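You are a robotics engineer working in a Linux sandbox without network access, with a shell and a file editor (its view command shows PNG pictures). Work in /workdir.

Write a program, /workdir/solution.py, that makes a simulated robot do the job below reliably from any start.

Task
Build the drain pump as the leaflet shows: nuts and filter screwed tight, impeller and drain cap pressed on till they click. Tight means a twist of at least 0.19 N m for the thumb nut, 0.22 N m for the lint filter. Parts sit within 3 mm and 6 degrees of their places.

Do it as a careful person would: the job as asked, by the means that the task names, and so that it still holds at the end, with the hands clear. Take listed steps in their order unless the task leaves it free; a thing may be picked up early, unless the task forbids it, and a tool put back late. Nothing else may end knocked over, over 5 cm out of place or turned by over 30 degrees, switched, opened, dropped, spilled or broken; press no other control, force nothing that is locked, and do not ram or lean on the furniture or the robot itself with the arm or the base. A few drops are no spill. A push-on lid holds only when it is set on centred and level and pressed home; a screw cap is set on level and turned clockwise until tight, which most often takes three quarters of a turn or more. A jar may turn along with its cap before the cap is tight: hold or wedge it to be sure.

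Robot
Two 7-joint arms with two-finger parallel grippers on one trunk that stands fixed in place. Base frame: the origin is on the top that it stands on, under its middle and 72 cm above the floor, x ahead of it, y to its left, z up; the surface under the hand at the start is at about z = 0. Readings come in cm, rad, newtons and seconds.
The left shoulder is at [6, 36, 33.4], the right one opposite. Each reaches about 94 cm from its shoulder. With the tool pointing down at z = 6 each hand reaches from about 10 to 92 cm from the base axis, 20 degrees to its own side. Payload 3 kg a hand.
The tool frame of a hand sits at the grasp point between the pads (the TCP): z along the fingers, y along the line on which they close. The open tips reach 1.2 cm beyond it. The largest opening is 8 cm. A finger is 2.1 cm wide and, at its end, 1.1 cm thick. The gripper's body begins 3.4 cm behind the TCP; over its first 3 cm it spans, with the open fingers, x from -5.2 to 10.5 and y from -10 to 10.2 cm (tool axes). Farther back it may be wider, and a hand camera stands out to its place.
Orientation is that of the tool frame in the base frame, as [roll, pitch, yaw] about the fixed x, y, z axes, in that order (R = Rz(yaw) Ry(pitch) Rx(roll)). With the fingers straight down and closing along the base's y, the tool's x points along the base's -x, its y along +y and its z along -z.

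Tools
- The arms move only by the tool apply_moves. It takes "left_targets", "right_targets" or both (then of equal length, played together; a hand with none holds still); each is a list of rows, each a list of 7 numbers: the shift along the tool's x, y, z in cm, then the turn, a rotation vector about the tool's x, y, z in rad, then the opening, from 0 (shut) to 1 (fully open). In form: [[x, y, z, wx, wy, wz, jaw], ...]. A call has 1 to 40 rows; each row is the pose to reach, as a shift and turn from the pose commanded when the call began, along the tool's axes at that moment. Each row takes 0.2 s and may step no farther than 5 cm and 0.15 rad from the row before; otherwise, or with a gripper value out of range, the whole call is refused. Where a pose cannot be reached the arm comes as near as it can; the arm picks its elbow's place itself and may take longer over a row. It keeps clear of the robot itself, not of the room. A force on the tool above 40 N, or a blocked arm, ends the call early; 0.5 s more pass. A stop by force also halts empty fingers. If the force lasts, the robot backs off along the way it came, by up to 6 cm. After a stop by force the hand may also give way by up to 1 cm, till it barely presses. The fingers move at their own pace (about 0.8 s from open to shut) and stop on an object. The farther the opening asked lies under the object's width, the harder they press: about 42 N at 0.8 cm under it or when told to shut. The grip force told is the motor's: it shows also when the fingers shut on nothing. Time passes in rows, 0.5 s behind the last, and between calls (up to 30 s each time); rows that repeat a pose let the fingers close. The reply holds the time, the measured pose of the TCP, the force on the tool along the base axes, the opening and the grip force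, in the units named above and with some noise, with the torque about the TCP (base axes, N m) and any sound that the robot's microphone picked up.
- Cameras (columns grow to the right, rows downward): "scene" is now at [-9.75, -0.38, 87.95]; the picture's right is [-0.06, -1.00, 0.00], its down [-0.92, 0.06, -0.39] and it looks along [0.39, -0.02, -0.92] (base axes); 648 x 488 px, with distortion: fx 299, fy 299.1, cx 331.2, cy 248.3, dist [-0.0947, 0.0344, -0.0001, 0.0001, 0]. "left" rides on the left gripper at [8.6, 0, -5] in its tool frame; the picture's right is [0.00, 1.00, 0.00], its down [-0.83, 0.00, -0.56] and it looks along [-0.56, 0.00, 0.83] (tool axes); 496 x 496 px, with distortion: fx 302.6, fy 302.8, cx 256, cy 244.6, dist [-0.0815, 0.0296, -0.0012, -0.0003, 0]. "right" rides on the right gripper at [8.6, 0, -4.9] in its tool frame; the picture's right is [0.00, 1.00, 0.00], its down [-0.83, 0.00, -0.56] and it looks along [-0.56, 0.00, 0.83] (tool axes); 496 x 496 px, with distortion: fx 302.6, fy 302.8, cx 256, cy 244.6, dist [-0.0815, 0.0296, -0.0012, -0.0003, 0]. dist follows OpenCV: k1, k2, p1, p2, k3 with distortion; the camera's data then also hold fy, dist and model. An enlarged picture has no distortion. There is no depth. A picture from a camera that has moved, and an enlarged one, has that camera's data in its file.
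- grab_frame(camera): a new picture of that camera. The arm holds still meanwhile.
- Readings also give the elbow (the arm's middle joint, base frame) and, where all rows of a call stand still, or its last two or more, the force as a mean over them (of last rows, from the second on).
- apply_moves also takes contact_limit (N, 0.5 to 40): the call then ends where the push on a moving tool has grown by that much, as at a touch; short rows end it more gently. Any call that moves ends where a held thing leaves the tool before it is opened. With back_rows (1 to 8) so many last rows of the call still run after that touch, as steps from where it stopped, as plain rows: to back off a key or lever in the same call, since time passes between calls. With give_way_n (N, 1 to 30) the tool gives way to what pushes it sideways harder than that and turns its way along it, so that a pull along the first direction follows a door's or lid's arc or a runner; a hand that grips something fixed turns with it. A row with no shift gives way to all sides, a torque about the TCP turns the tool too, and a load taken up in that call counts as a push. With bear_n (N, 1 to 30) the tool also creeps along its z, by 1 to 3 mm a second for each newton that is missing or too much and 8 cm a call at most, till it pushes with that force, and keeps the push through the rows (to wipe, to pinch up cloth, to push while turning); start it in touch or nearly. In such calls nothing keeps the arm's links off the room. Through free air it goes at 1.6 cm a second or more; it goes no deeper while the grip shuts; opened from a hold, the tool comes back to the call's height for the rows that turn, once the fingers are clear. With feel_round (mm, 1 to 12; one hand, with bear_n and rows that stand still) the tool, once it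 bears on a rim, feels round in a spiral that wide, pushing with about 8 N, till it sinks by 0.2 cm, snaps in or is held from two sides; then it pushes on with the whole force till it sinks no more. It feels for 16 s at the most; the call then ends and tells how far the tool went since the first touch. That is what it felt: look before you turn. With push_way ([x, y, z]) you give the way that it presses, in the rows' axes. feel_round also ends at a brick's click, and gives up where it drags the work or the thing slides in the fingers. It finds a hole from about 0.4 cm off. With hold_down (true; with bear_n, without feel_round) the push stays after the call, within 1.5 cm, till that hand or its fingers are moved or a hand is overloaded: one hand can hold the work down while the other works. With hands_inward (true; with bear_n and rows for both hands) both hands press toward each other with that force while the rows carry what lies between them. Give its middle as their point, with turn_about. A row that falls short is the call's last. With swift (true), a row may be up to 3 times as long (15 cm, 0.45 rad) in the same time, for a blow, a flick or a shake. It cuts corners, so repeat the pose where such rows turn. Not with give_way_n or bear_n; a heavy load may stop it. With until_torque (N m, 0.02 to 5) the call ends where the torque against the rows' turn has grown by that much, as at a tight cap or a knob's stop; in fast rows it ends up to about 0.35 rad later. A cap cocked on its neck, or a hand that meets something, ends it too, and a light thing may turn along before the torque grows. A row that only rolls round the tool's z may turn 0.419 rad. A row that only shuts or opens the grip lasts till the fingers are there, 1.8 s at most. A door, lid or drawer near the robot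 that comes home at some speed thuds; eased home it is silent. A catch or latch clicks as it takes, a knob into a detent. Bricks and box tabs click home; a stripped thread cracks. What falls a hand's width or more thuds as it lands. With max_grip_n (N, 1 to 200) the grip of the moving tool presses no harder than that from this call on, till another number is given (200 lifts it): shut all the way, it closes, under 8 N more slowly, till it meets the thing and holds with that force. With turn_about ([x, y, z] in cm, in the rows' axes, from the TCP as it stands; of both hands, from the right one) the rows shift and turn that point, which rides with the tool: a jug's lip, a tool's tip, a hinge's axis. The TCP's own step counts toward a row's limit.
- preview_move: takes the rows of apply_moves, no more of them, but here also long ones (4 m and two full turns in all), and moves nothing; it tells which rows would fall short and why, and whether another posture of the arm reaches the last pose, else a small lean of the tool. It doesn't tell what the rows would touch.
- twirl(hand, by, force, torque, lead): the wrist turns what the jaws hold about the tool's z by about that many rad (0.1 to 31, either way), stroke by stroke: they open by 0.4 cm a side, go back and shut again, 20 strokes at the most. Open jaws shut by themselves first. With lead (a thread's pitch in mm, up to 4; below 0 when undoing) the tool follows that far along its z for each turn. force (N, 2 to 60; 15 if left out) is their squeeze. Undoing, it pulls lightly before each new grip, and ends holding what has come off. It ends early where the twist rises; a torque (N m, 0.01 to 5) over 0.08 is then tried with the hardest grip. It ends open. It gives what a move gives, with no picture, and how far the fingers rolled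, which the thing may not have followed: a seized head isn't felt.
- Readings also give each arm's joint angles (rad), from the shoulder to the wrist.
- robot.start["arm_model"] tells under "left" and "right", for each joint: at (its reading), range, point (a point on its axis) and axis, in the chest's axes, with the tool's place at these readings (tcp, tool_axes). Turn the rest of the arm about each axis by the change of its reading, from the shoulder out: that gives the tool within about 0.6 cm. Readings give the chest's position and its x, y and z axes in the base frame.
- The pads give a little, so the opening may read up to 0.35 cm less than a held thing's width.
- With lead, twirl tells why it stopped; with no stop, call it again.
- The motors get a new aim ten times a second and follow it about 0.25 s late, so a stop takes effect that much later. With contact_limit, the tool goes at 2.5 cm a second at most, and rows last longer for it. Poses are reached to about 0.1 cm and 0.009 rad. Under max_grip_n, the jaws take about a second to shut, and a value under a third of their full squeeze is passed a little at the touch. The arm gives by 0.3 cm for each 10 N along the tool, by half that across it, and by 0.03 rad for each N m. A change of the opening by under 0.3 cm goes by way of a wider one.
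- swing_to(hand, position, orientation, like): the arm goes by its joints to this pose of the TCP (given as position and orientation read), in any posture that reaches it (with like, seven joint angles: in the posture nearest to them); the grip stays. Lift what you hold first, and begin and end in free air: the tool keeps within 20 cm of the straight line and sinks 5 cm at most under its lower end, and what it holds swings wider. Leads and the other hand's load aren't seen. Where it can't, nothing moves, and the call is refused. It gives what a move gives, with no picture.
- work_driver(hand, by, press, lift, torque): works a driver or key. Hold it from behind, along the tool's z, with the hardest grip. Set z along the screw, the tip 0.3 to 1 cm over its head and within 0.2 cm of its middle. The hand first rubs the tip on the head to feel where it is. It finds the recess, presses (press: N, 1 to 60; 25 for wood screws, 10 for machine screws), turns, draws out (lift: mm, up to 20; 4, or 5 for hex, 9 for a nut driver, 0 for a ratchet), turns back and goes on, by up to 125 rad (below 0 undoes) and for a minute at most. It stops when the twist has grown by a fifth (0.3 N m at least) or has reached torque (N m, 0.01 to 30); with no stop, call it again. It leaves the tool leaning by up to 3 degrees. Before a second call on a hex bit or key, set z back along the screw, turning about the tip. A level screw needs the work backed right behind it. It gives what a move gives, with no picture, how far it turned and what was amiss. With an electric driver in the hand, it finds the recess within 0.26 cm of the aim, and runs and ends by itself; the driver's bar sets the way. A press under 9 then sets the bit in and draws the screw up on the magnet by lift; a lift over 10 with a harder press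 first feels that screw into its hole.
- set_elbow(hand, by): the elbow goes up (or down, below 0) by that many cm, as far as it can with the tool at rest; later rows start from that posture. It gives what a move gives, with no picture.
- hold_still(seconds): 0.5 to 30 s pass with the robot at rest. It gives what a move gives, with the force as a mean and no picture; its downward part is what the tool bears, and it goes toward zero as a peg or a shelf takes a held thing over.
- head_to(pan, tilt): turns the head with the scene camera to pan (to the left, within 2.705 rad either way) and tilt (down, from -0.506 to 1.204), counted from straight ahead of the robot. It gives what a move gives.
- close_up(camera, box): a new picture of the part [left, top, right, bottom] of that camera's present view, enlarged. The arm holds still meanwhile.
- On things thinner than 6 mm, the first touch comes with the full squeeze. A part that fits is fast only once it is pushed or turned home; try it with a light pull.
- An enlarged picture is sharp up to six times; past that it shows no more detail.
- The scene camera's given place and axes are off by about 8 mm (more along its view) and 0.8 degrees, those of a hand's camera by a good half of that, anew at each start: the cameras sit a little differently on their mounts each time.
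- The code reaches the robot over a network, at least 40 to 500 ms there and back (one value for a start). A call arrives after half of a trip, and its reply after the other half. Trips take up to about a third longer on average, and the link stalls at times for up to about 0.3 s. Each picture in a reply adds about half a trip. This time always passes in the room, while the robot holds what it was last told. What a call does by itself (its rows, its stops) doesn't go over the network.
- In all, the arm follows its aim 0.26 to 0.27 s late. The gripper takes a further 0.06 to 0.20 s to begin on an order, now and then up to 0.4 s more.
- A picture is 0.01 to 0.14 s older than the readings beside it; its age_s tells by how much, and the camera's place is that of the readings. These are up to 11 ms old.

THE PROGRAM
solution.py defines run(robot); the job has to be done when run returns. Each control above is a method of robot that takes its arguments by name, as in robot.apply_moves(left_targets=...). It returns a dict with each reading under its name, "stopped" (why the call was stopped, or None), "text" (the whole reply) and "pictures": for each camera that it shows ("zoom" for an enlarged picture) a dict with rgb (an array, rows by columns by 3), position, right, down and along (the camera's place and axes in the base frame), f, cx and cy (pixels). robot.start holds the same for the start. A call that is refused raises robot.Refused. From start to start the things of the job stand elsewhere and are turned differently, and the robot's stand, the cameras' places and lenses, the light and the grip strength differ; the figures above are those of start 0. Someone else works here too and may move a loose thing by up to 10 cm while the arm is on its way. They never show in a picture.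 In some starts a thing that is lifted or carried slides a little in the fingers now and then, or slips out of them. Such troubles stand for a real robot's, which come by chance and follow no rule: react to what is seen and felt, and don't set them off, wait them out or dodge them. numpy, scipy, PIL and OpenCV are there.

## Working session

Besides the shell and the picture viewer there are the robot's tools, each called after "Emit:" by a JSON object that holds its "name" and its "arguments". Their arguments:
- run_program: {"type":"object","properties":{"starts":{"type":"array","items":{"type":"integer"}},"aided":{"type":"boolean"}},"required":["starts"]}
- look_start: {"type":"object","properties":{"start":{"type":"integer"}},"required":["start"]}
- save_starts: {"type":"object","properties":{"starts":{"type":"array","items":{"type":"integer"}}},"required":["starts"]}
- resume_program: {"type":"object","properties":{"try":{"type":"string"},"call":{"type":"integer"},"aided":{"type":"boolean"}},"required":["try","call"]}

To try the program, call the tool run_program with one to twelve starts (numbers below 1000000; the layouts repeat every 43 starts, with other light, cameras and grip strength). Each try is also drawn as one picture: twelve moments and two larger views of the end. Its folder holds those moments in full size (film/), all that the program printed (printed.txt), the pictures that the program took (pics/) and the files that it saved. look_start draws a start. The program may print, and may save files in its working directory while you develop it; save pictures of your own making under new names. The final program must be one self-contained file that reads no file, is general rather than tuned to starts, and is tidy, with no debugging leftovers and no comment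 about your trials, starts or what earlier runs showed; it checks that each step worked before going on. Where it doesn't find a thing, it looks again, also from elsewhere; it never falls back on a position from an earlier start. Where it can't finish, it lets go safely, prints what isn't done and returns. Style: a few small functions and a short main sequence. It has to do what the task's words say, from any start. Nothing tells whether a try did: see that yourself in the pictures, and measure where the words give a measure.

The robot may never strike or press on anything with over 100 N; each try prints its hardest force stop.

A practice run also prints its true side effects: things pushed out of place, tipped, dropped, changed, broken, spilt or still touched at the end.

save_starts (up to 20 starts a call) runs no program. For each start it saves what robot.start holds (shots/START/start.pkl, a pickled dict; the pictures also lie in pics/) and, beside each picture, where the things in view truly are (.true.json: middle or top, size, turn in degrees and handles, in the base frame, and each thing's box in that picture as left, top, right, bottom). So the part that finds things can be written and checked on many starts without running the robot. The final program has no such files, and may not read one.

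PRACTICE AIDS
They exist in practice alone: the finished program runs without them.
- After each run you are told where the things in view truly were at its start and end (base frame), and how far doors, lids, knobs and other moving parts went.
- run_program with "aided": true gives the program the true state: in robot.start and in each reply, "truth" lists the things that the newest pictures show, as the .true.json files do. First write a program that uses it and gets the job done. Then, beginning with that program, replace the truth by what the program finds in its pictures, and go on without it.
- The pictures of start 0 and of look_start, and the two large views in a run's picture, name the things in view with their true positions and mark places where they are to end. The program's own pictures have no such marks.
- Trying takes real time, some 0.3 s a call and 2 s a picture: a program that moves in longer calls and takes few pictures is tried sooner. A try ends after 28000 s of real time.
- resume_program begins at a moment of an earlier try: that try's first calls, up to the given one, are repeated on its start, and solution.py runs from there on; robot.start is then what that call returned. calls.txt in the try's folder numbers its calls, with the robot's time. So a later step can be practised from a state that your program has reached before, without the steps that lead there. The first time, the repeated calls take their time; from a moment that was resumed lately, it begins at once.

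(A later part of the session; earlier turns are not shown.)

```bash
cd /workdir && cat src/g_cell.py src/h_find.py
```

```text
# ---------------------------------------------------------------- the workplace

class Cell:
    """The robot, and what is known of the things around it.  One arm works while the other is parked."""

    def __init__(self, robot):
        self.robot, self.parts = robot, parts_in_order()
        self.arms = [Arm(robot, "left"), Arm(robot, "right")]
        self.cameras = {arm: Camera(robot, arm.side, arm) for arm in self.arms}
        self.scene = Camera(robot, "scene")
        self.motor = self.board = self.leaflet = self.arm = self.held = self.in_hand = None

    def pump(self, without=None):
        """The shape of what is built so far, in the motor's frame."""
        return MOTOR + [body for part in self.parts if part.mounted and part is not without
                        for body in moved(part.shape, part.seat)]

    def hover(self, part):
        """How far over its seat a part is clear of the pump."""
        return max(skin(self.pump())[:, 2].max() + 1.5 - part.seat[2, 3], part.mouth + 4)

    def loose(self, without=None):
        """The parts that are known to lie about."""
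        return [part for part in self.parts if not part.lost and not part.mounted and part not in (without, self.held)]

    def on_board(self, points):
        """How far some points are inside the board's edge."""
        local = carry(inv(self.board), points)
        return np.minimum(local - BOARD[0].low, BOARD[0].high - local)[:, :2].min(1)

    def nearer_arm(self, point):
        return self.arms[int(point[1] < 0)]

    def ground(self):
        """The map of what a loose part can stand on."""
        return Room([carry(self.board, skin(BOARD + RAILS)), carry(self.motor, skin(MOTOR[1:2]))], wall=89)

    def room(self, without=None, pump=True):
        """The map of all that stands on the table."""
        clouds = [carry(self.board, skin(BOARD + RAILS + CUP)), carry(self.leaflet, skin(LEAFLET))]
        if pump:
            clouds.append(carry(self.motor, skin(self.pump() + COILS)))
        for part in self.loose(without):
            clouds += [carry(shift(x, y) @ part.place, part.skin) for x in (-.2, .2) for y in (-.2, .2)]
        return Room(clouds, wall=self.leaflet[0, 3] + 4)

    def load(self, gap):
        """The fingers and what they hold, as points in the tool frame."""
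        return np.vstack([finger_points(gap)] + ([carry(self.in_hand, self.held.skin[::5])] if self.held else []))

    def before(self, tool, part):
        """From where the hand comes to put a part down, or, along its fingers, to take one."""
        if part is self.held:
            return shift(z=3) @ tool
        return tool @ shift(z=min(0, carry(inv(tool) @ part.place, part.skin)[:, 2].min()) - 3)

    def check(self, reply, touch=False):
        """Raises trouble if the held part has slipped out, or a move was cut short that was not meant to touch."""
        if self.held and (self.arm.gap < .3 or "left the tool" in (reply["stopped"] or "")):
            part, self.held = self.held, None
            part.place, part.lost = self.arm.tool @ self.in_hand, True
            part.mounted = norm((part.place - self.motor @ part.seat)[:2, 3]) < 1
            raise Trouble(f"the {part.name} slipped out of the fingers")
        if reply["stopped"] and not touch:
            raise Trouble(reply["stopped"])

    def move(self, tool, **options):
        self.check(self.arm.go(tool, **options))
        if norm((self.arm.tool - tool)[:3, 3]) > .8:
            self.arm.shunned.append(tool)
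            raise Trouble(f"the {self.arm.side} arm falls short")

    def travel(self, arm, tools, costs=0., part=None):
        """Takes the hand to the handiest of some poses that it has room for, or to just before it, and tells which.

        It stops before a pose in which a part is to be taken or put down.
        """
        if arm is not self.arm:
            self.park()
            self.arm = arm
        room, load, tools = self.room(), self.load(arm.gap if self.held else arm.opening), np.array(tools)
        joints, fit = postures(arm, self.room(part) if part else room, tools, load)
        costs = costs + fit + .15 * norm(joints - arm.joints)
        lowest = 12 * any(part.lost for part in self.parts)
        for index in np.argsort(costs)[:min(12, np.isfinite(costs).sum())]:
            goal = self.before(tools[index], part) if part else tools[index]
            if way := route(arm, room, goal, arm.solve(goal[None], joints[index])[0][0], load, lowest):
                try:
                    self.follow(*way, goal)
                    return index
                except self.robot.Refused:
                    arm.shunned.append(tools[index])
        raise Trouble(f"the {arm.side} arm finds no way there")

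    def follow(self, up, postures, across, end):
        arm = self.arm
        if up[2, 3] > arm.tool[2, 3] + .1 or not self.held and abs(arm.gap - arm.opening) > .5:
            self.move(up)
        for posture in postures[:-1]:
            self.check(arm.swing(posture))
        if abs(postures[-1] - arm.joints).max() > .3:
            self.check(arm.swing(postures[-1], across))
        elif across[2, 3] > end[2, 3] + .1:
            self.move(across)
        self.move(end, hold=1)

    def clear_the_view(self):
        for arm in self.arms:
            self.arm = arm
            self.move(pose((42, arm.tool[1, 3], 40), rotvec(arm.tool)), step=4.5)
            for posture in drawn_in(arm.joints), PARKED:
                self.check(arm.swing(posture))
        self.arm = None

    def park(self):
        if self.arm:
            self.travel(self.arm, self.arm.chain(PARKED[None])[0])
        self.arm = None


def postures(arm, room, tools, load):
    """Joint angles for some tool poses, and how tight each is; endless where the arm has no room or reach."""
    joints, tightness = np.zeros((len(tools), 7)), np.full(len(tools), np.inf)
    for swivel in 0, .6, -.6:
        todo = np.flatnonzero(np.isinf(tightness))
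        if len(todo):
            joints[todo], possible = arm.solve(tools[todo], swivel=swivel)
            gap = np.zeros(len(tools))
            gap[todo] = apart(arm, joints[todo], load)
            todo, reach = todo[possible & (gap[todo] > 0)], norm((arm.chain(joints)[1][:, 5] - arm.pivots[0])[:, :2])
            awkward = (abs(swivel) + .5 * (joints[:, 5] < .2) + 2 * (abs(joints[:, 4]) - 1).clip(0)
                       + .3 * (31 - reach).clip(0) + (25 - reach).clip(0) + .6 * (4 - gap).clip(0) + 4 * (1 - gap).clip(0))
            for margin, air, cost in (1., -15, np.inf), (.25, .04, 3), (.5, .04, 1), (1., .04, .4), (2., .04, 0):
                if len(todo):
                    todo = todo[room.headroom(arm, joints[todo], margin, load) > air]
                    tightness[todo] = cost + awkward[todo]
    for tool in arm.shunned:
        tightness += 5 * np.exp(-(norm((tools - tool)[:, :3, 3]) / 5) ** 2 - (norm(rotvec(tools @ inv(tool))) / .35) ** 2)
    return joints, tightness


# ---------------------------------------------------------------- finding things

def find_motor(views, guesses, reach, shape=MOTOR, camera=None):
    """The motor's place near one of some guesses, and how well it fits."""
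    motor = match(views[0], shape, guesses, reach)[0]
    motor = match(views[0], shape, [motor @ spin(yaw) for yaw in range(-9, 10, 3)], 1.5, moved(COILS, motor))[0]
    return refine(views, shape, motor, [1, 1, 0, 0, 0, .05], moved(COILS, motor), .8, camera)


def likeness(cell, view, colour):
    """How like a colour each pixel is, once the light on the table is allowed for."""
    table = view.ground(np.mgrid[0:1:30j, 0:1:30j].reshape(2, -1).T * view.size, 0)
    table = table[table[:, 0] <= max(48, np.percentile(table[:, 0], 20))]
    light = np.median(view.colours(table) - np.log(np.where(cell.on_board(table)[:, None] > 0, BLUE, WOOD) + 4), 0)
    red, green, blue = (np.log(view.rgb + 4) - light - np.log(np.add(colour, 4))).transpose(2, 0, 1)
    return np.exp(-((red + green + blue) / 2.4) ** 2 - ((red - green) / .12) ** 2 - ((blue - green) / .2) ** 2)


def find_leaflet(cell, view):
    """The leaflet's place: where a strip of paper as wide as it stands on the table."""
    spots, paper = np.mgrid[48:70, -35:36, 0:1].reshape(3, -1).T, likeness(cell, view, PAPER)
    strips = spots[:, None] + np.outer(np.linspace(-20.5, 20.5, 30), (0, 1, 0))
    shares = np.array([(lookup(paper, *view.pixels(strips + (x, 0, z)).T[::-1]) * view.shows(strips + (x, 0, z)).T).mean(0)
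                       for x, z in ((-9.3, .8), (-8.8, 2.2), (-8.2, 4), (-11.2, 0), (-12.2, 0))])
    return refine([view], LEAFLET, pose(spots[((1, 1, 1, -1, -1) @ shares).argmax()]), [2, 2, 0, 0, 0, .1], reach=2)[0]


def survey(cell):
    """Finds the motor, the board and the leaflet with the scene camera, and gives its pictures of the table."""
    for pan in 0, .3, -.3:
        cell.scene.aim(pan)
        views = [cell.scene.look((33, y, 0), 22) for y in (0, 33, -33)]
        guesses = [shift(x, y, 1) for x in (22, 30, 38) for y in range(-24, 25, 8)]
        cell.motor, score = find_motor(views, guesses, 5, camera=cell.scene)
        print('   survey %.2f' % score)  # dev
        if score > .5:
            board = match(views[0], BOARD + RAILS + CUP, [cell.motor], 10)[0]
            cell.board = refine(views, BOARD + RAILS + CUP, board, [1, 1, 0, 0, 0, .05], reach=1)[0]
            cell.leaflet = find_leaflet(cell, cell.scene.look((58, 0, 0), 38))
            return views
    raise Trouble("the motor is not to be seen")


def look_from(cell, arm, point, distance, radius, yaw=None, pitches=(0, 20, -15, 40)):
    """A hand camera's picture of a point, with the camera's side toward yaw if it can be."""
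    turns = np.array([(around, pitch) for pitch in pitches for around in range(0, 360, 15)])
    tools = [pose(point) @ hand_down(*turn) @ shift(z=-distance) for turn in turns]
    costs = abs(turns[:, 1] - pitches[0]) / 20 + (0 if yaw is None else abs((turns[:, 0] - yaw + 180) % 360 - 180) / 15)
    cell.travel(arm, tools, costs)
    return cell.cameras[arm].look(point, radius)


def calibrate_hand(cell, arm):
    for distance in 20, 24:
        views = [look_from(cell, arm, cell.motor[:3, 3] + 7 * UP, distance, 11, yaw, (pitch, 10))
                 for yaw, pitch in ((90, 0), (180, 25), (270, 0))]
        motor, score = calibrate(views, cell.motor)
        print('   calib', arm.side, '%.2f' % score, motor[:3, 3], '%.2f' % heading(motor[:3, 0]))  # dev
        if score > .45:
            cell.motor = motor
            return
        cell.cameras[arm].error = np.eye(4)
        refind_motor(cell, arm)
    raise Trouble(f"the {arm.side} camera does not make out the motor")


def refind_motor(cell, arm):
    """Looks for the motor afresh, for it stands loose and may have been pushed or turned."""
    for yaw, enough in (90, .5), (270, .47), (180, .43), (0, .38):
        view = look_from(cell, arm, cell.motor[:3, 3] + 7 * UP, 26, 19, yaw)
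        for reach, turns in (1, [0]), (11, range(-40, 41, 8)), (4, range(0, 360, 9)):
            motor, score = find_motor([view], [cell.motor @ spin(turn) for turn in turns], reach, cell.pump())
            print('   refind %.2f' % score, motor[:3, 3], '%.2f' % heading(motor[:3, 0]))  # dev
            if score > enough:
                cell.motor = motor
                return
    raise Trouble("the motor is not to be seen")


def surroundings(cell, part, spot, reach):
    """The bodies within reach of a spot that may hide some of a part."""
    near = [other for other in cell.loose(part) if norm(other.centre() - spot) < reach + other.radius]
    pump = moved(cell.pump(part) + COILS, cell.motor) if norm(spot - cell.motor[:3, 3]) < reach + 15 else []
    return moved(BOARD, cell.board) + pump + [body for other in near for body in moved(other.shape, other.place)]


def promise(cell, part, view, spots):
    """How likely it is that what shows at some spots is a part that lies about, and not something known."""
    eye, pixels = view.place[:3, 3], view.pixels(spots)
    free = (spots[:, 0] > 2) & (spots[:, 0] < cell.leaflet[0, 3] + 4) & (norm(abs(spots[:, :2]) - (6, 36)) > 9)
    free &= norm(spots[:, :2]) > 9.5
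    free &= ~LEAFLET[0].moved(cell.leaflet).hides(view.ground(pixels, 0), eye)
    for body in surroundings(cell, part, UP, 99) + view.screens:
        free[free] = ~body.hides(spots[free], eye)
    for other in cell.loose(part):
        free &= norm(view.ground(pixels, other.centre()[2]) - other.centre()) > other.girth[2] / 2 + .3
    doubtful = MOTOR[1].moved(cell.motor).hides(view.ground(pixels, 1), eye)
    for arm in cell.arms:
        if arm is not view.camera.arm:
            doubtful |= (norm(np.cross(arm.links() - eye, unit(spots - eye)[:, None])) < 7.5).any(1)
    return free * np.where(doubtful, .25, 1)


def sightings(cell, part, views):
    """The spots in some views that stand out by a part's colour, each with its view, the plainest first."""
    found, kept = [], []
    for view in views:
        like = likeness(cell, view, part.colour)
        size = .25 * part.girth[2] * view.f / norm(view.place[:3, 3] - view.ground(view.middle, 0))
        blobs = cv2.GaussianBlur(like, (0, 0), size) - cv2.GaussianBlur(like, (0, 0), 2.5 * size)
        peaks = (blobs == ndimage.maximum_filter(blobs, int(5 * size))) & (blobs > .03)
        pixels = np.argwhere(peaks)[:, ::-1]
        spots = view.ground(pixels, 1 + np.mean(part.girth[:2]))
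        room = (np.minimum(pixels, view.size - pixels).min(1) / size - 1).clip(0, 4) / 4
        found += zip(blobs[peaks] * room * promise(cell, part, view, spots), spots, [view] * len(spots))
    for strength, spot, view in sorted(found, key=lambda entry: -entry[0]):
        if strength > .01 and all(norm(spot - other) > 1.5 for other, _ in kept):
            kept.append((spot, view))
    return kept


def resting(part, spot, floor, tilt):
    """The places in which a part may lie over a spot."""
    places, ways = [], product([tilt], range(0, part.period, 45 if tilt % 180 else 15))
    for (lean, turn), azimuth in product(SPRAWLS if part.shape is HOUSING and tilt == 90 else ways,
                                         range(0, 360, 20) if tilt % 180 else [0]):
        place = spin(azimuth) @ tip(lean) @ spin(turn)
        place = shift(*(spot - part.centre(place))[:2]) @ place
        places.append(shift(z=floor - carry(place, part.skin)[:, 2].min()) @ place)
    return places


def buried(cell, part, place):
    """The share of a part that would be in or under the pump."""
    points = carry(place, part.skin[::len(part.skin) // 40])
    return np.any([body.hides(points, points[0] + 99 * UP) for body in moved(cell.pump(part) + COILS, cell.motor)], 0).mean()


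def polish(cell, part, views, place):
    """Fits a part to some views from nearly the right place; one that stands on either end is put on its floor."""
    others, turn = surroundings(cell, part, part.centre(place), 6), .2 * (part.period > 1)
    place, score = refine(views, part.shape, place, [.5, .5, .3, .15, .15, turn], others, .3)
    if norm(place[:3, 3] - cell.motor[:3, 3]) < 14 and buried(cell, part, place) > .4:
        return place, 0.
    if angle(place[:3, 2], UP) > 90 and part.two_sided:
        place = place @ pose(2 * part.middle) @ tip(180)
    lean = angle(place[:3, 2], UP * np.sign(place[2, 2]))
    if lean < 7:
        foot = carry(place, part.skin[np.sign(place[2, 2]) * (part.skin - part.middle)[:, 2] < .02 - part.middle[2]]) * (1, 1, 0)
        height = part.middle[2] - np.percentile(cell.ground().above(foot, 0), 10)
        if part.centre(place)[2] > height + 3:
            return place, score
        level = pose(views[0].ground(views[0].pixels(part.centre(place)[None])[0], height)) @ spin(heading(place[:3, 0]))
        level = level @ pose(rotvec=(np.pi * (place[2, 2] < 0), 0, 0)) @ pose(-part.middle)
        level, level_score = refine(views, part.shape, level, [.5, .5, .01, 0, 0, turn], others, .3)
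        if level_score > score - .08 or lean < 4:
            return level, level_score
    return place, score


def locate(cell, part, views, spot, reach, tilts):
    """How a part lies within reach of a spot, with one of some tilts, and how well that fits the views."""
    others, fits = surroundings(cell, part, spot, reach + 4), []
    floors = np.unique(np.round(-cell.ground().above(ball(spot, reach) * (1, 1, 0), 0)))
    for tilt, floor in product(tilts, floors):
        for place in match(views[0], part.shape, resting(part, spot, floor, tilt), reach, others)[:2]:
            if tilt % 180 or part.period > 1:
                centre, rolls = pose(part.centre(place)), (-15, 0, 15) if tilt % 180 and part.period > 1 else (0,)
                turned = [centre @ spin(turn) @ inv(centre) @ place @ spin(roll) for turn in range(-9, 10, 3) for roll in rolls]
                place = match(views[0], part.shape, turned, .5, others)[0]
            place, _ = refine(views[:1], part.shape, place, [.5, .5, .05, .15, .15, .2 * (part.period > 1)], others, .3)
            fits.append(polish(cell, part, views, place))
    return max(fits, key=lambda fit: fit[1])


def make_out(cell, part, views, spot, reach):
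    """Like locate, but for any way of lying."""
    fits = [polish(cell, part, views, part.place)]
    for tilts in (0, 180), (20, *part.lies), (45, 115, 135, 160):
        fits.append(locate(cell, part, views, spot, reach, [tilt for tilt in tilts if tilt <= 90 or not part.two_sided]))
        place, score = max(fits, key=lambda fit: fit[1] + .03 * (abs(fit[0][2, 2]) > .999))
        if score > part.plain and (0 not in tilts or not 5 < angle(place[:3, 2], UP) < 175):
            break
    return place, score


def candidates(cell, part, views, tilts, count):
    """The places at which a part may show in some views, each with its merit, the best first."""
    fits = []
    for spot, view in sightings(cell, part, views)[:count]:
        place, score = locate(cell, part, [view], spot, 1 + part.girth[2] / 3, tilts)
        score *= promise(cell, part, view, part.centre(place)[None])[0] ** .15
        fits.append((place, score - .04 * len(fits)))
        if score > part.plain:
            break
    return sorted(fits, key=lambda fit: -fit[1])


def note_parts(cell, views):
    """Notes where the parts lie: first those that stand upright, then the others.  The rotor, much like a nut, is last."""
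    for upright, enough in (True, .56), (False, .42):
        for part in sorted(cell.parts, key=lambda part: part.shape is ROTOR):
            fits = part.lost and candidates(cell, part, views, (0,) if upright else (20, 180, *part.lies), 4)
            if fits and fits[0][1] > enough:
                part.place, part.lost = fits[0][0], False
                print('   noted', part.name, '%.2f' % fits[0][1], part.centre(), round(part.tilt))  # dev


def lookouts(cell, spot):
    """Sets of pictures: from the head around a spot, then of the whole table, then from the hands, piece by piece."""
    cell.park()
    yield [cell.scene.look(spot, 14)]
    yield [cell.scene.look((x, y, 0), 15) for x in (22, 44) for y in range(-48, 49, 24)]
    pieces = np.array([spot * [1, 1, 0], *product((17, 33, 49), range(-54, 55, 18), [0])])
    hidden = (abs(pieces[:, 1]) > 50) & (pieces[:, 0] < 40)
    for piece in pieces[np.argsort(np.minimum(norm(pieces - spot), np.where(hidden, 15, 999)), kind="stable")]:
        try:
            yield [look_from(cell, cell.nearer_arm(piece), piece, 27, 15, heading(piece - cell.motor[:3, 3]))]
        except Trouble as trouble:
            print("Cannot look there:", trouble)


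def prepare(cell):
    """Gets to know the workplace and the errors of the cameras."""
    cell.clear_the_view()
    views, seen = survey(cell), cell.motor
    for arm in sorted(cell.arms, key=lambda arm: arm is cell.nearer_arm(seen[:3, 3])):
        calibrate_hand(cell, arm)
    error = cell.motor @ inv(seen)
    cell.scene.error = inv(views[0].told) @ error @ views[0].place
    cell.board, cell.leaflet = error @ cell.board, error @ cell.leaflet
    note_parts(cell, views)
```

```bash
cd /workdir && cat src/i_handle.py
```

```text
# ---------------------------------------------------------------- picking up

@dataclass
class Grip:
    arm: Arm
    tool: np.ndarray
    width: float
    final: bool               # whether the part can go in as it is held


@contextmanager
def trying(grip):
    """A grip that ends in trouble is the last choice from then on."""
    try:
        yield
    except Trouble:
        grip.arm.shunned.append(grip.tool)
        raise


def seatings(base, part, in_hand, height):
    """The tool poses that hold a part at a height over its seat, turned so that the hand has room."""
    seat, tool = base @ shift(z=height) @ part.seat, inv(in_hand)
    turns = [0] if part.period == 360 else np.array(part.yaws) - heading(tool[:3, 0])
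    return np.array([seat @ spin(turn) @ tool for turn in turns])


def final_holds(cell, part):
    """For each arm, the tool poses on a part with which it can put that in, each with how much worse than the best it is."""
    room, load, holds = cell.room(part, pump=False), finger_points(part.width), {arm: [] for arm in cell.arms}
    for arm, turn in product(cell.arms, range(0, 360, np.clip(part.period, 10, 180))):
        hold = spin(turn) @ part.hold
        if turn == 0 or part.period == 360:
            tightness = postures(arm, room, seatings(cell.motor, part, inv(hold), cell.hover(part)), load)[1].min()
        holds[arm] += [(shift(z=rise) @ hold, tightness + 8 * rise) for rise in ((0, .2) if part.shape in RINGS else (0,))]
    best = min(cost for arm in cell.arms for _, cost in holds[arm])
    return {arm: [(hold, 2 * (cost - best)) for hold, cost in holds[arm] if cost < np.inf] for arm in cell.arms}


def handiest(cell, part, arm, choice, room, load):
    """The cost of the best of some tool poses at a part that an arm can come down to, and that pose; each has its own cost."""
    if choice:
        tools, costs = map(np.array, zip(*choice))
        joints, tightness = postures(arm, room, tools, load)
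        costs = costs + tightness + .15 * norm(joints - arm.joints)
        for index in np.argsort(costs)[:min(10, np.isfinite(costs).sum())]:
            hover = cell.before(tools[index], part)
            posture, possible = arm.solve(hover[None], joints[index])
            if possible[0] and min(room.headroom(arm, posture, .25, load), apart(arm, posture, load)) > 0:
                if len(ladder(arm, room, hover, posture[0], load)) > len(HEIGHTS) / 2:
                    return costs[index], tools[index]
    return np.inf, None


def righting(axis):
    """The hand's pitch that best stands up an axis given in the tool frame, and the tilt that is left then."""
    pitch = np.clip(np.degrees(np.arctan2(axis[0], -axis[2])), *PITCHES)
    return pitch, angle(hand_down(0, pitch)[:3, :3] @ axis, UP)


def cross_grips(part, room, width):
    """The tool poses that close level on a part however it lies, and what is bad about each.

    With a width that is more than the part's own, they may close on it askew.
    """
    low, high, girth = part.girth
    band, lean = carry(part.place, np.linspace(low, high, 20)[:, None] * UP), heading(part.place[:3, 2])
    offsets = np.array([shift(-across, 0, -depth) for across in np.linspace(-.6, .6, 7)
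                        for depth in np.linspace(0, 1 + (high - low) / 2, 16)])
    pads, body = finger_points(width + 1.2), carry(part.place, part.skin[::len(part.skin) // 200])
    yaws = (lean, lean + 180) if 6 < part.tilt < 174 and width == girth else range(0, 360, 15)
    for yaw, pitch in product(yaws, np.linspace(*PITCHES, 9)):
        tools = pose(band.mean(0)) @ hand_down(yaw, pitch) @ offsets
        x, _, z = carry(inv(tools), band).T
        touch = ((abs(x) < .8) & (abs(z - .35) < .8)).mean(0) * (high - low)
        x, y, z = carry(inv(tools), body).T
        between = (abs(y) * (abs(x) < 1.1) * (z < 1.2)).max(0) < width / 2 + .15
        fitting = between & (touch > min(.2, .3 * (high - low))) & (z.min(0) > -2.8)
        righted, left = righting(part.place[:3, 2] @ tools[0, :3, :3])
        costs = left / 4 + (abs(pitch) + abs(righted)) / 80 + abs(offsets[:, 0, 3]) + 4 * (min(high - low, .9) - touch).clip(0)
        tools, costs = tools[fitting], costs[fitting]
        points, off_foot = carry(tools, pads), norm(abs(tools[:, :2, 3]) - (6, 36)).clip(0, 18)
        for margin, tightness in (.5, 0), (.25, 1):
            clear = room.above(points, margin).min(1, initial=1) > .08
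            if clear.any():
                for best in {np.where(clear, costs - pull * off_foot, np.inf).argmin() for pull in (0, 2, 8)}:
                    yield tools[best], costs[best] + tightness
                break


def plan_grip(cell, part):
    """The handiest grip on a part: one in which it can go in, or else one for setting it up elsewhere."""
    best, grip, room = np.inf, None, cell.room(part)
    for final, width, drawback in ((True, part.width, 0), (False, part.girth[2], 5 + 3 * part.moves),
                                   (False, min(6.7, 2 * part.radius + .3), 30)):
        if best < drawback + 2 or final and part.tilt > 1:
            continue
        if final:
            choices = {arm: [(part.place @ hold, cost) for hold, cost in holds] for arm, holds in final_holds(cell, part).items()}
        else:
            choices = dict.fromkeys(cell.arms, list(cross_grips(part, room, width)))
        for arm, choice in choices.items():
            cost, tool = handiest(cell, part, arm, choice, room, finger_points(width + 1.2))
            if (cost := cost + drawback + 1.5 * (arm is not cell.arm)) < best:
                best, grip = cost, Grip(arm, tool, width, final)
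    return grip


def examine(cell, part):
    """Finds from near by how a part lies, and gives the pictures; none if it is not where it was."""
    grip, spot, views = plan_grip(cell, part), part.centre(), []
    arm = grip.arm if grip else cell.nearer_arm(spot)
    yaw = heading(grip.tool[:3, 0] if grip else spot - cell.motor[:3, 3])
    for turn, enough in (0, part.plain), (70, part.plain - .15):
        views.insert(0, look_from(cell, arm, spot, 15, part.radius + 3.5, yaw + turn))
        place, score = make_out(cell, part, views, spot, 3)
        print('   far %.2f' % score, part.centre(place), round(angle(place[:3, 2], UP)))  # dev
        if score > enough:
            part.place = place
            return views
    part.lost = True


def search(cell, part):
    """Looks everywhere for a part, and gives near pictures of it."""
    refuted = []
    for views in lookouts(cell, cell.motor[:3, 3] + (10, 0, 0) if part.place is None else part.centre()):
        for tilts in (0,), (20, 180, *part.lies):
            for place, score in candidates(cell, part, views, tilts, 4)[:2]:
                print('   candidate %.2f' % score, part.centre(place), round(angle(place[:3, 2], UP)))  # dev
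                if score > .42 and sum(norm(part.centre(place) - spot) < 2 for spot in refuted) < 1 + (score > .6):
                    refuted.append(part.centre(place))
                    part.place, part.lost = place, False
                    if near := examine(cell, part):
                        return near
    raise Missing(f"the {part.name} is nowhere to be seen")


def make_room(cell, part):
    """Sets aside a neighbour that keeps the hand from a part, and gives the grip that this allows."""
    for other in sorted(cell.loose(part), key=lambda other: norm(other.centre() - part.centre()))[:4]:
        other.lost = True
        helps, other.lost = plan_grip(cell, part), False
        if helps and plan_grip(cell, other):
            take(cell, other, approach(cell, other))
            set_up(cell, other, away_from=part)
            if grip := plan_grip(cell, part):
                return grip
    raise Trouble(f"there is no room for the fingers at the {part.name}")


def approach(cell, part):
    """Looks at a part from nearer and nearer; ends with the open fingers over it, and gives the grip."""
    views = not part.lost and examine(cell, part) or search(cell, part)
    for _ in range(3):
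        grip = plan_grip(cell, part) or make_room(cell, part)
        grip.arm.opening, seen = grip.width + 1.2, part.place
        with trying(grip):
            cell.travel(grip.arm, [grip.tool], part=part)
        views.insert(0, cell.cameras[grip.arm].look(part.centre(), part.radius + 1.5))
        part.place, score = polish(cell, part, views, seen)
        others = surroundings(cell, part, part.centre(), 6)
        print('   near %.2f %.2f' % (score, refine(views[:1], part.shape, part.place, [.05] * 3 + [0] * 3, others)[1]), part.centre(), round(part.tilt), grip.arm.side, 'final' if grip.final else 'cross', round(heading(grip.tool[:3, 0])))  # dev
        if refine(views[:1], part.shape, part.place, [.05] * 3 + [0] * 3, others)[1] < .4:
            break
        if angle(seen[:3, 2], part.place[:3, 2]) < 5 and norm(part.centre(seen) - part.centre()) < .3:
            slid = np.maximum(part.centre() - part.centre(seen), (-1, -1, 0))
            turn = part.place @ inv(seen) if part.period > 1 and part.tilt < 1 else pose(slid)
            return Grip(grip.arm, turn @ grip.tool, grip.width, grip.final)
    raise Trouble(f"the {part.name} is not where it was just seen")


def take(cell, part, grip):
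    arm = grip.arm
    with trying(grip):
        cell.move(grip.tool @ shift(z=-.9), contact_limit=8)
        touched = bool(arm.go(grip.tool, step=.25, hold=1, contact_limit=5)["stopped"]) or arm.push > 2.2
        short = (arm.tool - grip.tool)[2, 3]
        if short > .3:
            raise Trouble(f"the fingers have met something at the {part.name}")
        settle(cell, shift(z=touched * (short + .08)) @ grip.tool, .08)
        arm.ease()
        arm.go(arm.tool, opening=0)
        print('   gap', arm.gap, grip.width, touched)  # dev
        if not (grip.width - .5 if grip.final else .5) < arm.gap < grip.width + .3:
            let_go(cell, widen=max(1, grip.width + 1 - arm.gap))
            raise Trouble(f"the fingers did not close on the {part.name}")
    cell.held, cell.in_hand = part, inv(arm.tool) @ part.place
    cell.in_hand[1, 3] -= carry(cell.in_hand, part.middle[None])[0, 1]
    cell.move(arm.lifted(2.5), step=1.5)


def let_go(cell, rise=4., widen=1.):
    arm, cell.held = cell.arm, None
    arm.ease()
    arm.go(arm.tool, opening=arm.gap + widen)
    cell.move(shift(z=rise) @ arm.tool, hold=1)


def free_spots(cell, part, away_from):
    """Level spots with room around them, the best first."""
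    room, spots = cell.room(part), np.mgrid[16:52:2, -44:45:2, 0:1].reshape(3, -1).T.astype(float)
    local = carry(inv(cell.board), spots)
    edge = np.maximum(abs(local[:, 0] - 2) - 12.5, abs(local[:, 1]) - 31)
    spots[:, 2] = (edge < 0) * cell.board[2, 3]
    free = sum(room.above(spots, margin) > -low for margin, low in ((4, .2), (6, 1.2), (6, 3.5), (9, 3.5), (12, 3.5)))
    costs = .05 * norm(spots - part.centre()) + .05 * norm(spots - cell.motor[:3, 3]) - free
    costs += .2 * (34 - norm(abs(spots[:, :2]) - (6, 36))).clip(0)
    if away_from:
        costs += (15 + part.radius - norm(spots - away_from.centre())).clip(0)
    fitting = (abs(edge) > part.radius + 1) & (room.above(spots, round(part.radius + 2.5)) > -.2)
    return spots[fitting][np.argsort(costs[fitting])]


def retaking(arm, room, places, holds, width):
    """For each of some places of a part, the cost of the best of some holds on it."""
    tools, costs = map(np.array, zip(*holds or [(np.eye(4), np.inf)]))
    tightness = postures(arm, room, (places[:, None] @ tools).reshape(-1, 4, 4), finger_points(width + 1.2))[1]
    return (tightness.reshape(len(places), -1) + costs).min(1).clip(0, 30)


def set_up(cell, part, away_from=None):
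    """Puts the held part down on a free spot, as upright as the hand can turn it, and with room for the next grip."""
    arm, (pitch, left) = cell.arm, righting(cell.in_hand[:3, 2])
    room, load, holds, plans = cell.room(), cell.load(arm.gap + 1), final_holds(cell, part), []
    turned = np.array([hand_down(yaw, pitch) for yaw in range(0, 360, 15)])
    offsets = [pose((*-part.centre(tool @ cell.in_hand)[:2], .1 - carry(tool, load)[:, 2].min())) for tool in turned]
    upright = np.array([spin(heading((tool @ cell.in_hand)[:3, 0])) for tool in turned[:None if part.period > 1 else 1]])
    for spot in free_spots(cell, part, away_from)[:75:3]:
        tools = pose(spot) @ offsets @ turned
        costs = np.min([retaking(other, room, pose(spot) @ upright, holds[other], part.width) for other in cell.arms], 0)
        if left > 10:
            costs = costs + retaking(arm, room, pose(spot + 1.5 * UP) @ turned, [(tip(sum(PITCHES) - 2 * pitch), 0)], part.girth[2])
        cost = handiest(cell, part, arm, list(zip(tools, costs + np.zeros(len(tools)))), room, load)[0]
        if cost < np.inf:
            plans.append((cost + .1 * len(plans), tools, costs))
        if cost < 2 + .3 * len(plans):
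            break
    if not plans:
        raise Trouble(f"there is no free spot for the {part.name}")
    _, tools, costs = min(plans, key=lambda plan: plan[0])
    tool = tools[cell.travel(arm, tools, costs, part)]
    arm.go(shift(z=-.15) @ tool, step=.4, hold=1, contact_limit=3)
    part.place, part.moves = arm.tool @ cell.in_hand, part.moves + 1
    print('   set up', part.centre(), round(part.tilt), '%.2f' % (arm.tool - tool)[2, 3])  # dev
    let_go(cell)


def pick_up(cell, part):
    """Takes a part in the grip in which it goes in, setting it up on a free spot first where that is needed."""
    for _ in range(6):
        grip = approach(cell, part)
        take(cell, part, grip)
        if grip.final:
            return
        set_up(cell, part)
    raise Trouble(f"the {part.name} does not stand up")


def settle(cell, tool, within=.045):
    """Takes out what friction has left of a move."""
    arm = cell.arm
    for _ in range(5):
        error = inv(arm.tool) @ tool
        if norm(error[:3, 3]) < within and norm(rotvec(error)) < .012 or arm.push > 6:
            break
        cell.move(arm.tool @ pose(.6 * error[:3, 3], .6 * rotvec(error)), hold=1)
```

```bash
cd /workdir && cat src/j_fit.py src/k_main.py; cat exp/rv.py; cat exp/fk3.py
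```

```text
# ---------------------------------------------------------------- putting in

def sight_held(cell):
    """Measures how the part sits between the fingers, for it may have slid."""
    part, tool, before = cell.held, cell.arm.tool, cell.in_hand
    view = cell.cameras[cell.arm].look(part.centre(tool @ before), part.radius + 1.2)
    play, others = [.3, .1, .3, .04, .15, .1 * (part.period > 1)], moved(cell.pump(), cell.motor)
    place, score = refine([view], part.shape, tool @ before, play, others, axes=tool)
    if score < part.plain + .05:
        slides = [shift(x, 0, z) @ tip(pitch) for x, z, pitch in product((0, -.5, .5), (0, .5, -.4), (0, -12, 12))]
        other, better = max((refine([view], part.shape, tool @ slide @ before, play, others, axes=tool) for slide in slides),
                            key=lambda fit: fit[1])
        print('   held? %.2f %.2f' % (score, better))  # dev
        if better > score + .08:
            place, score = other, better
    cell.in_hand, planned = inv(tool) @ place, inv(part.hold)
    slid = part.centre(cell.in_hand) - part.centre(before)
    print('   held %.2f' % score, slid, np.degrees(rotvec(cell.in_hand @ inv(before))))  # dev
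    if score < .35 or angle(cell.in_hand[:3, 2], planned[:3, 2]) > 6 or norm((cell.in_hand - planned)[:3, 3]) > .55:
        raise Trouble(f"the {part.name} has slid between the fingers")
    if part.shape in RINGS:
        cell.in_hand = pose(slid) @ before
    if norm(slid) < .2:
        cell.in_hand = pose(-slid * [.5, 0, .5]) @ cell.in_hand


def sight_pump(cell, views, part):
    """Measures where the pump is, and gives the motor's place as the part's guide would have it."""
    base, score = refine(views, cell.pump(), cell.motor, [.3, .3, .01, 0, 0, .003], moved(COILS, cell.motor))
    print('   motor %.2f' % score, base[:3, 3] - cell.motor[:3, 3], '%.2f' % heading(base[:3, 0]), end=' ')  # dev
    for guide in cell.parts:
        if guide.shape is part.onto:
            others = moved(cell.pump(without=guide), base)
            place, seen = refine(views, guide.shape, base @ guide.seat, [.15, .15, .01, 0, 0, .003 * (guide.period > 1)], others)
            print('guide %.2f' % seen, (inv(base) @ place)[:3, 3], end='')  # dev
            base, score = place @ inv(guide.seat), max(score, seen)
    print()  # dev
    if score < .25:
        raise Trouble("the pump is not where it was")
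    return base


def line_up(cell, part):
    """Brings the held part to just over where it goes in.  Gives the tool's pose for the part on its seat."""
    way = cell.travel(cell.arm, seatings(cell.motor, part, cell.in_hand, cell.hover(part)))
    camera, views, base = cell.cameras[cell.arm], [], cell.motor
    for height, radius in (part.mouth + 1.5, 9), (part.mouth + .3, 5):
        sight_held(cell)
        views.append(camera.look((base @ part.seat)[:3, 3] + min(part.mouth, 2) * UP, radius))
        views[-1].screens += moved(part.shape, cell.arm.tool @ cell.in_hand)
        base = sight_pump(cell, views, part)
        tool = seatings(base, part, cell.in_hand, height)[way]
        cell.move(tool, step=2, hold=1, contact_limit=8)
    settle(cell, tool)
    return shift(z=-height) @ tool


def put_in(cell, part):
    """Lowers the held part into its place, and feels for the way where it catches."""
    arm = cell.arm
    for _ in range(3):
        seat, arm.clicked = line_up(cell, part), False
        for _ in range(2):
            goal = shift(*(arm.tool - seat)[:2, 3], part.drop - .05) @ seat
            cell.check(arm.go(goal, step=.25, hold=1, contact_limit=4), touch=True)
            print('   down %.2f' % (arm.tool - seat)[2, 3], rel(cell, arm.tool @ cell.in_hand))  # dev
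            if (arm.tool - seat)[2, 3] > part.drop + .15 and part.shape is not RED_RING:
                cell.check(r := arm.bear(5, feel_round=3), touch=True)
                print('   felt %.2f' % (arm.tool - seat)[2, 3], rel(cell, arm.tool @ cell.in_hand), why(r))  # dev
            if part.shape is RED_RING and (arm.tool - seat)[2, 3] < part.drop + .15:
                settle(cell, shift(z=(arm.tool - seat)[2, 3]) @ seat, .06)
            *aside, height = (arm.tool - seat)[:3, 3]
            if height < part.drop + .15 and norm(aside) < (.2 if part.shape is RED_RING else .6):
                part.place, part.mounted, cell.held = arm.tool @ cell.in_hand, True, None
                return
            if height > part.mouth - .25 or norm(aside) > .2:
                break
        arm.shunned.append(arm.tool)
        cell.move(shift(z=part.mouth + 2 - height) @ arm.tool, step=.5)
    raise Trouble(f"the {part.name} does not go in")


def height_on_pump(cell, part):
    """How far over its seat a part is seen to be.  Measures the motor too."""
    arm, views, point = cell.arm, [], part.centre(cell.motor @ part.seat)
    for turn, enough in (0, part.plain - .05), (180, part.plain - .2):
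        if turn or norm((arm.tool[:3, 3] - point)[:2]) > 2:
            look_from(cell, arm, point, 14, 9, heading(arm.tool[:3, 0]) + turn)
        views += [cell.cameras[arm].look(point, radius) for radius in (11, part.radius + 2)]
        motor, score = refine(views[::2], cell.pump(part), cell.motor, [.3, .3, .01, 0, 0, .02],
                              moved(COILS + moved(part.shape, part.seat), cell.motor), .35)
        print('   motor %.2f' % score, motor[:3, 3] - cell.motor[:3, 3], '%.2f' % heading(motor[:3, 0]), end=' ')  # dev
        if score > .4:
            cell.motor = motor
        else:
            refind_motor(cell, arm)
        seat, others = cell.motor @ part.seat, moved(cell.pump(part) + COILS, cell.motor)
        guesses = [seat @ shift(z=height) @ spin(around)
                   for height in np.arange(0, part.mouth + .5, .4) for around in range(0, part.period % 360 or 1, 10)]
        guesses = guesses[:1] + match(views[-1], part.shape, guesses, .2, others)[:4] + match(views[-1], part.shape, guesses, 1.5, others)[:4]
        fits = [refine(views[1::2], part.shape, guess, [.1, .1, .2, .05, .05, .3 * (part.period > 1)], others) for guess in guesses]
        part.place, score = max(fits, key=lambda fit: fit[1] - .05 * norm((fit[0] - seat)[:3, 3]))
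        print('sits %.2f' % score, rel(cell, part.place))  # dev
        if score > enough and (turn or norm((part.place - seat)[:3, 3]) < .3):
            part.lost = False
            return (part.place - seat)[2, 3]
    part.mounted, part.lost = False, True
    raise Trouble(f"the {part.name} is not on the pump")


# ---------------------------------------------------------------- making fast

def press_home(cell):
    """Presses harder and harder, till the part under or between the fingers has clicked."""
    arm = cell.arm
    for force in 6, 12, 20, 28:
        r = arm.bear(force, 5)
        print('   press', force, '%.2f' % arm.tool[2, 3], r[arm.side + '_force'], r.get('heard'), why(r))  # dev
        if arm.clicked:
            break
    return arm.clicked


def nudge_tight(arm, twist):
    """Turns on in small steps what the shut fingers hold, and tells whether the wrist has come to feel a twist."""
    felt = 0
    for _ in range(14):
        r = reply = arm.roll(.03, .02)
        print('   nudge %.2f q7 %.2f' % (arm.tool[2, 3], arm.joints[6]), r[arm.side + '_force'], r[arm.side + '_moment'], r.get('heard'), why(r))  # dev
        felt = max(felt, abs(reply[arm.side + "_moment"][2]))
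        if felt > twist or arm.roll_left() < 0:
            break
    return felt > .85 * twist


def tighten_nut(cell):
    """Runs the nut between the fingers down its rod till it is tight.  One that is taken anew is tried first."""
    arm = cell.arm
    if arm.opening:
        arm.go(arm.tool, opening=0)
        if nudge_tight(arm, NUT_TWIST):
            return True
    for _ in range(6):
        reply = arm.read(cell.robot.twirl(hand=arm.side, by=12, force=15, torque=NUT_TWIST, lead=1))
        print('   twirl %.2f' % arm.tool[2, 3], reply.get('fingers rolled'), reply.get('strokes'), arm.gap, reply.get('heard'), why(reply))  # dev
        if reply["stopped"]:
            break
    return "rose to the torque" in (reply["stopped"] or "")


def regrip(cell):
    """Lets go of the filter's tab, turns back by half a turn above it, and takes it again."""
    arm = cell.arm
    arm.ease()
    over = shift(z=3) @ arm.tool
    arm.go(arm.tool, opening=3.2)
    cell.move(over)
    cell.check(arm.roll(-np.pi, .4))
    cell.move(over @ spin(180), hold=1)
    cell.move(shift(z=-3) @ over @ spin(180), step=.5, hold=1, contact_limit=5)
    settle(cell, shift(z=-3) @ over @ spin(180), .08)
    arm.go(arm.tool, opening=0)


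def tighten_filter(cell):
    """Screws in the filter between the fingers by its tab, stroke by stroke, till it is tight."""
    arm = cell.arm
    arm.go(arm.tool, opening=0)
    for _ in range(12):
        if arm.roll_left() < .3:
            regrip(cell)
            print('   gap', arm.gap)  # dev
        if not .9 < arm.gap < 1.5:
            break
        r = reply = arm.roll(min(3, arm.roll_left()), .14, bear_n=5, until_torque=.1)
        print('   roll %.2f q7 %.2f' % (arm.tool[2, 3], arm.joints[6]), r[arm.side + '_force'], r[arm.side + '_moment'], r.get('heard'), why(r))  # dev
        if reply["stopped"] and nudge_tight(arm, FILTER_TWIST):
            return True
    return False


def fasten(cell, part):
    """Screws or presses home a part that the fingers are at, if it needs that, and lets go.  Tells if it is fast."""
    if part.shape is NUT:
        fast = tighten_nut(cell)
    elif part.shape is FILTER:
        fast = tighten_filter(cell)
    elif part.shape is CAP or cell.arm.gap < .3:
        fast = press_home(cell)
    else:
        fast = part.shape is not IMPELLER or cell.arm.clicked
    let_go(cell, 6, max(1, 3 - cell.arm.gap))
    return fast and (part.shape is not CAP or cell.arm.clicked)


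def reach_for(cell, part):
    """Brings the open fingers round a part on the pump that is screwed, the shut ones onto any other."""
    arm, upright = cell.arm, pose(part.place[:3, 3]) @ spin(heading(part.place[:3, 0]))
    if part.shape in (NUT, FILTER):
        arm.opening = part.width + 1
        tools = [upright @ spin(turn) @ part.hold for turn in range(0, 360, max(part.period, 15))]
    else:
        arm.opening, pitch = 0, 30 * (part.shape is CAP)
        tools = [pose(part.place[:3, 3]) @ pinch(2 * part.middle[2], heading(cell.motor[:3, 0]) + yaw, pitch, -pitch / 45)
                 for yaw in part.yaws]
    tool = tools[cell.travel(arm, shift(z=6) @ np.array(tools))]
    cell.move(shift(z=1.6) @ tool, hold=1, contact_limit=8)
    settle(cell, shift(z=1.6) @ tool)
    arm.go(tool, step=.25, hold=1, contact_limit=4)


# ---------------------------------------------------------------- the job

def get_clear(cell):
    """After trouble: gets the hand away from what it was at, and empty."""
    arm = cell.arm or cell.arms[0]
    arm.ease()
    if not cell.held:
        arm.go(arm.tool, opening=arm.gap + .8)
    arm.go(arm.lifted(np.clip(26 - arm.tool[2, 3], 0, 5)), step=1.5)
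    if arm.tool[0, 3] > 44:
        arm.go(arm.lifted(max(0, 24 - arm.tool[2, 3])))
        arm.go(shift(44 - arm.tool[0, 3]) @ arm.tool, contact_limit=10)
    if cell.held:
        set_up(cell, cell.held)


def install(cell, part):
    """Takes a part from where it lies to its place, again and again if need be, till it is fast and seen to sit there."""
    fast = False
    for attempt in range(8):
        try:
            if attempt:
                get_clear(cell)
                refind_motor(cell, cell.arm or cell.arms[0])
            if not part.mounted:
                pick_up(cell, part)
                checkpoint(cell, part.name + ' held')  # dev
                put_in(cell, part)
                checkpoint(cell, part.name + ' in')  # dev
                fast = fasten(cell, part)
            height = height_on_pump(cell, part)
            if part.shape in (SEAL, IMPELLER, NUT, FILTER, CAP) and (height > .3 or not fast and part.shape is not SEAL):
                reach_for(cell, part)
                fast = fasten(cell, part)
                height = height_on_pump(cell, part)
            print('   RESULT', part.name, fast, '%.2f' % height)  # dev
            if height > (1.3 if part.shape is RED_RING else .55 if part.shape is HOUSING else .3):
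                part.mounted = part.shape in (NUT, FILTER) and height < part.drop
                raise Trouble(f"the {part.name} sits too high")
            if fast or part.shape not in (NUT, FILTER):
                return
        except (Trouble, cell.robot.Refused) as trouble:
            print("Trying again:", trouble)
    raise Missing(f"the {part.name} cannot be fitted")


def withdraw(cell):
    """Puts down what the hand may still hold, and takes the arm away from the work."""
    for attempt in range(3):
        try:
            if attempt or cell.held:
                get_clear(cell)
            return cell.park()
        except (Trouble, cell.robot.Refused) as trouble:
            print("Cannot withdraw:", trouble)


def run(robot):
    cell = Cell(robot)
    steps = cell.parts[:8] + cell.parts[6:7] + cell.parts[8:]      # the first nut is tried again after the second
    try:
        prepare(cell)
        while steps:
            install(cell, steps[0])
            del steps[0]
        print("The pump is built.")
    except (Trouble, Missing, robot.Refused) as trouble:
        print(f"Stopped: {trouble}.  Not done:", ", ".join(dict.fromkeys(part.name for part in steps)))
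    withdraw(cell)
"""replay helper: cell,view=load(RUN,call) ; view(call) gives the View of the picture taken at that call"""
import sys,pickle,glob,numpy as np,os,time
from PIL import Image
G={}; exec(compile(open('/workdir/solution.py').read(),'solution.py','exec'),G)
g=type('g',(),{})(); g.__dict__=G
np.set_printoptions(precision=2,suppress=True,linewidth=170)
def load(run,call):
    d=glob.glob(f'/workdir/runs/{run}*')[0]; A=pickle.load(open(d+'/log.pkl','rb')); L=[e for e in A[1:] if e[0]!='note']
    files=sorted(glob.glob(d+'/pics/*.png'),key=lambda f:int(f.split('/')[-1].split('_')[0])); files=[f for f in files if not f.split('/')[-1].startswith('000')]
    F=dict(zip([i+1 for i,e in enumerate(L) if e[2].get('pictures')],files))
    S=[a[2] for n,a,r in A if n=='note' and a[0]=='state' and a[2]['n']<=call][-1]
    class R: start=dict(A[0][2]); Refused=Exception
    R.start['pictures']={k:dict(v,rgb=np.zeros((488,648,3) if k=='scene' else (496,496,3),np.uint8)) for k,v in R.start['pictures'].items()}
    cell=g.Cell(R); g._restore(cell,S)
    def at(c):
        r=[e[2] for e in L[:c] if 'clock' in e[2]][-1]
        for a in cell.arms: a.read(r)
    def view(c):
        c=max(k for k in F if k<=c); at(c); n,kw,r=L[c-1]
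        cam=[x for x in [*cell.cameras.values(),cell.scene] if x.name==kw['camera']][0]
        return g.View(dict(r['pictures']['zoom'],rgb=np.array(Image.open(F[c]).convert('RGB'))),cam)
    at(call); view.at=at; view.log=L
    return cell,view
def draw(v,shape,place,others=(),name='/tmp/d.png'):
    im=np.clip(v.rgb,0,255).astype(np.uint8).copy()
    for p in v.outline(shape,place,others)[1]: g.cv2.circle(im,tuple(int(x) for x in p),1,(255,0,255),-1)
    Image.fromarray(im).save(name); return name
"""random placements of one part with the kinematic fake: python3 exp/fk3.py first last [v]"""
import sys,time; A=sys.argv[1:]
exec(open('/workdir/exp/fk2.py').read().split("for n in args:")[0])
np.set_printoptions(precision=1,suppress=True,linewidth=170)
def scene(seed):
    rng=np.random.default_rng(seed); os.chdir('/workdir'); f=Fake(int(rng.choice([0,1,2,3,4,7,9,10,12,16,19]))); os.chdir('/tmp/fk')
    G['_out'].clear(); G['_LG'].clear(); lg=G['_Log'](f); G['_LG'].append(lg); cell=g.Cell(lg); survey(cell); cell.clear_the_view()
    k=int(rng.integers(11)) if seed<1000 else seed//1000-1; part=cell.parts[k]
    for p in cell.parts[:k]: p.mounted=True; p.lost=False
    for p in cell.parts[k+1:]:
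        if p.lost: p.place=shift(50,cell.motor[1,3]+45-3*cell.parts.index(p)); p.lost=False
    part.lost=True; room=cell.room(part)
    while 1:
        spot=np.array([rng.uniform(11,54),cell.motor[1,3]+rng.uniform(-38,38),0])
        if rng.random()<.25: spot[:2]=np.array([6,36*rng.choice([-1,1])])+rng.uniform(12.3,24)*spin(rng.uniform(-70,70))[:2,0]
        tilt=rng.choice([0,0,0]+([180,part.lies[0],part.lies[0]] if part.lies else []))
        if seed>=1000 and part.lies: tilt=rng.choice([180]+[part.lies[0]]*5)
        floor=float(cell.on_board(spot[None])[0]>0); P=g.resting(part,spot,floor,tilt); P=P[rng.integers(len(P))]
        pts=g.carry(P,part.skin)
        if abs(spot[1]-cell.motor[1,3])<40 and spot[0]>11 and g.norm(abs(pts[:,:2])-(6,36)).min()>9.3 and -.01<room.above(pts,.5).min() and abs(cell.on_board(spot[None])[0])>part.girth[2]/2: break
    part.place,part.lost=P,False
    return cell,part,spot,tilt
if __name__=='__main__':
  _p=G['_bi'].print
  for seed in (map(int,A[0].split(",")) if "," in A[0] else range(int(A[0]),int(A[1]))):
    cell,part,spot,tilt=scene(seed); tilt0=round(part.tilt); t=time.time(); c0=cell.robot.clock
    try: g.pick_up(cell,part); g.put_in(cell,part); g.let_go(cell); cell.park(); res='ok'
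    except (g.Trouble,g.Missing) as e: res='FAIL '+str(e)
    grips=[' '.join(l.split()[-3:]) for l in G['_out'] if ' near ' in l]
    print(seed,res,part.name,spot[:2],'rel',(spot-cell.motor[:3,3])[:2],'r%.0f'%g.norm(abs(spot[:2])-(6,36)),'t',tilt0,'az%d'%g.heading(part.place[:3,2]),len(grips),'%ds'%(cell.robot.clock-c0),'%ds'%(time.time()-t),grips if res!='ok' else '',flush=True)
    if len(A)>2: print(''.join(G['_out']))
```

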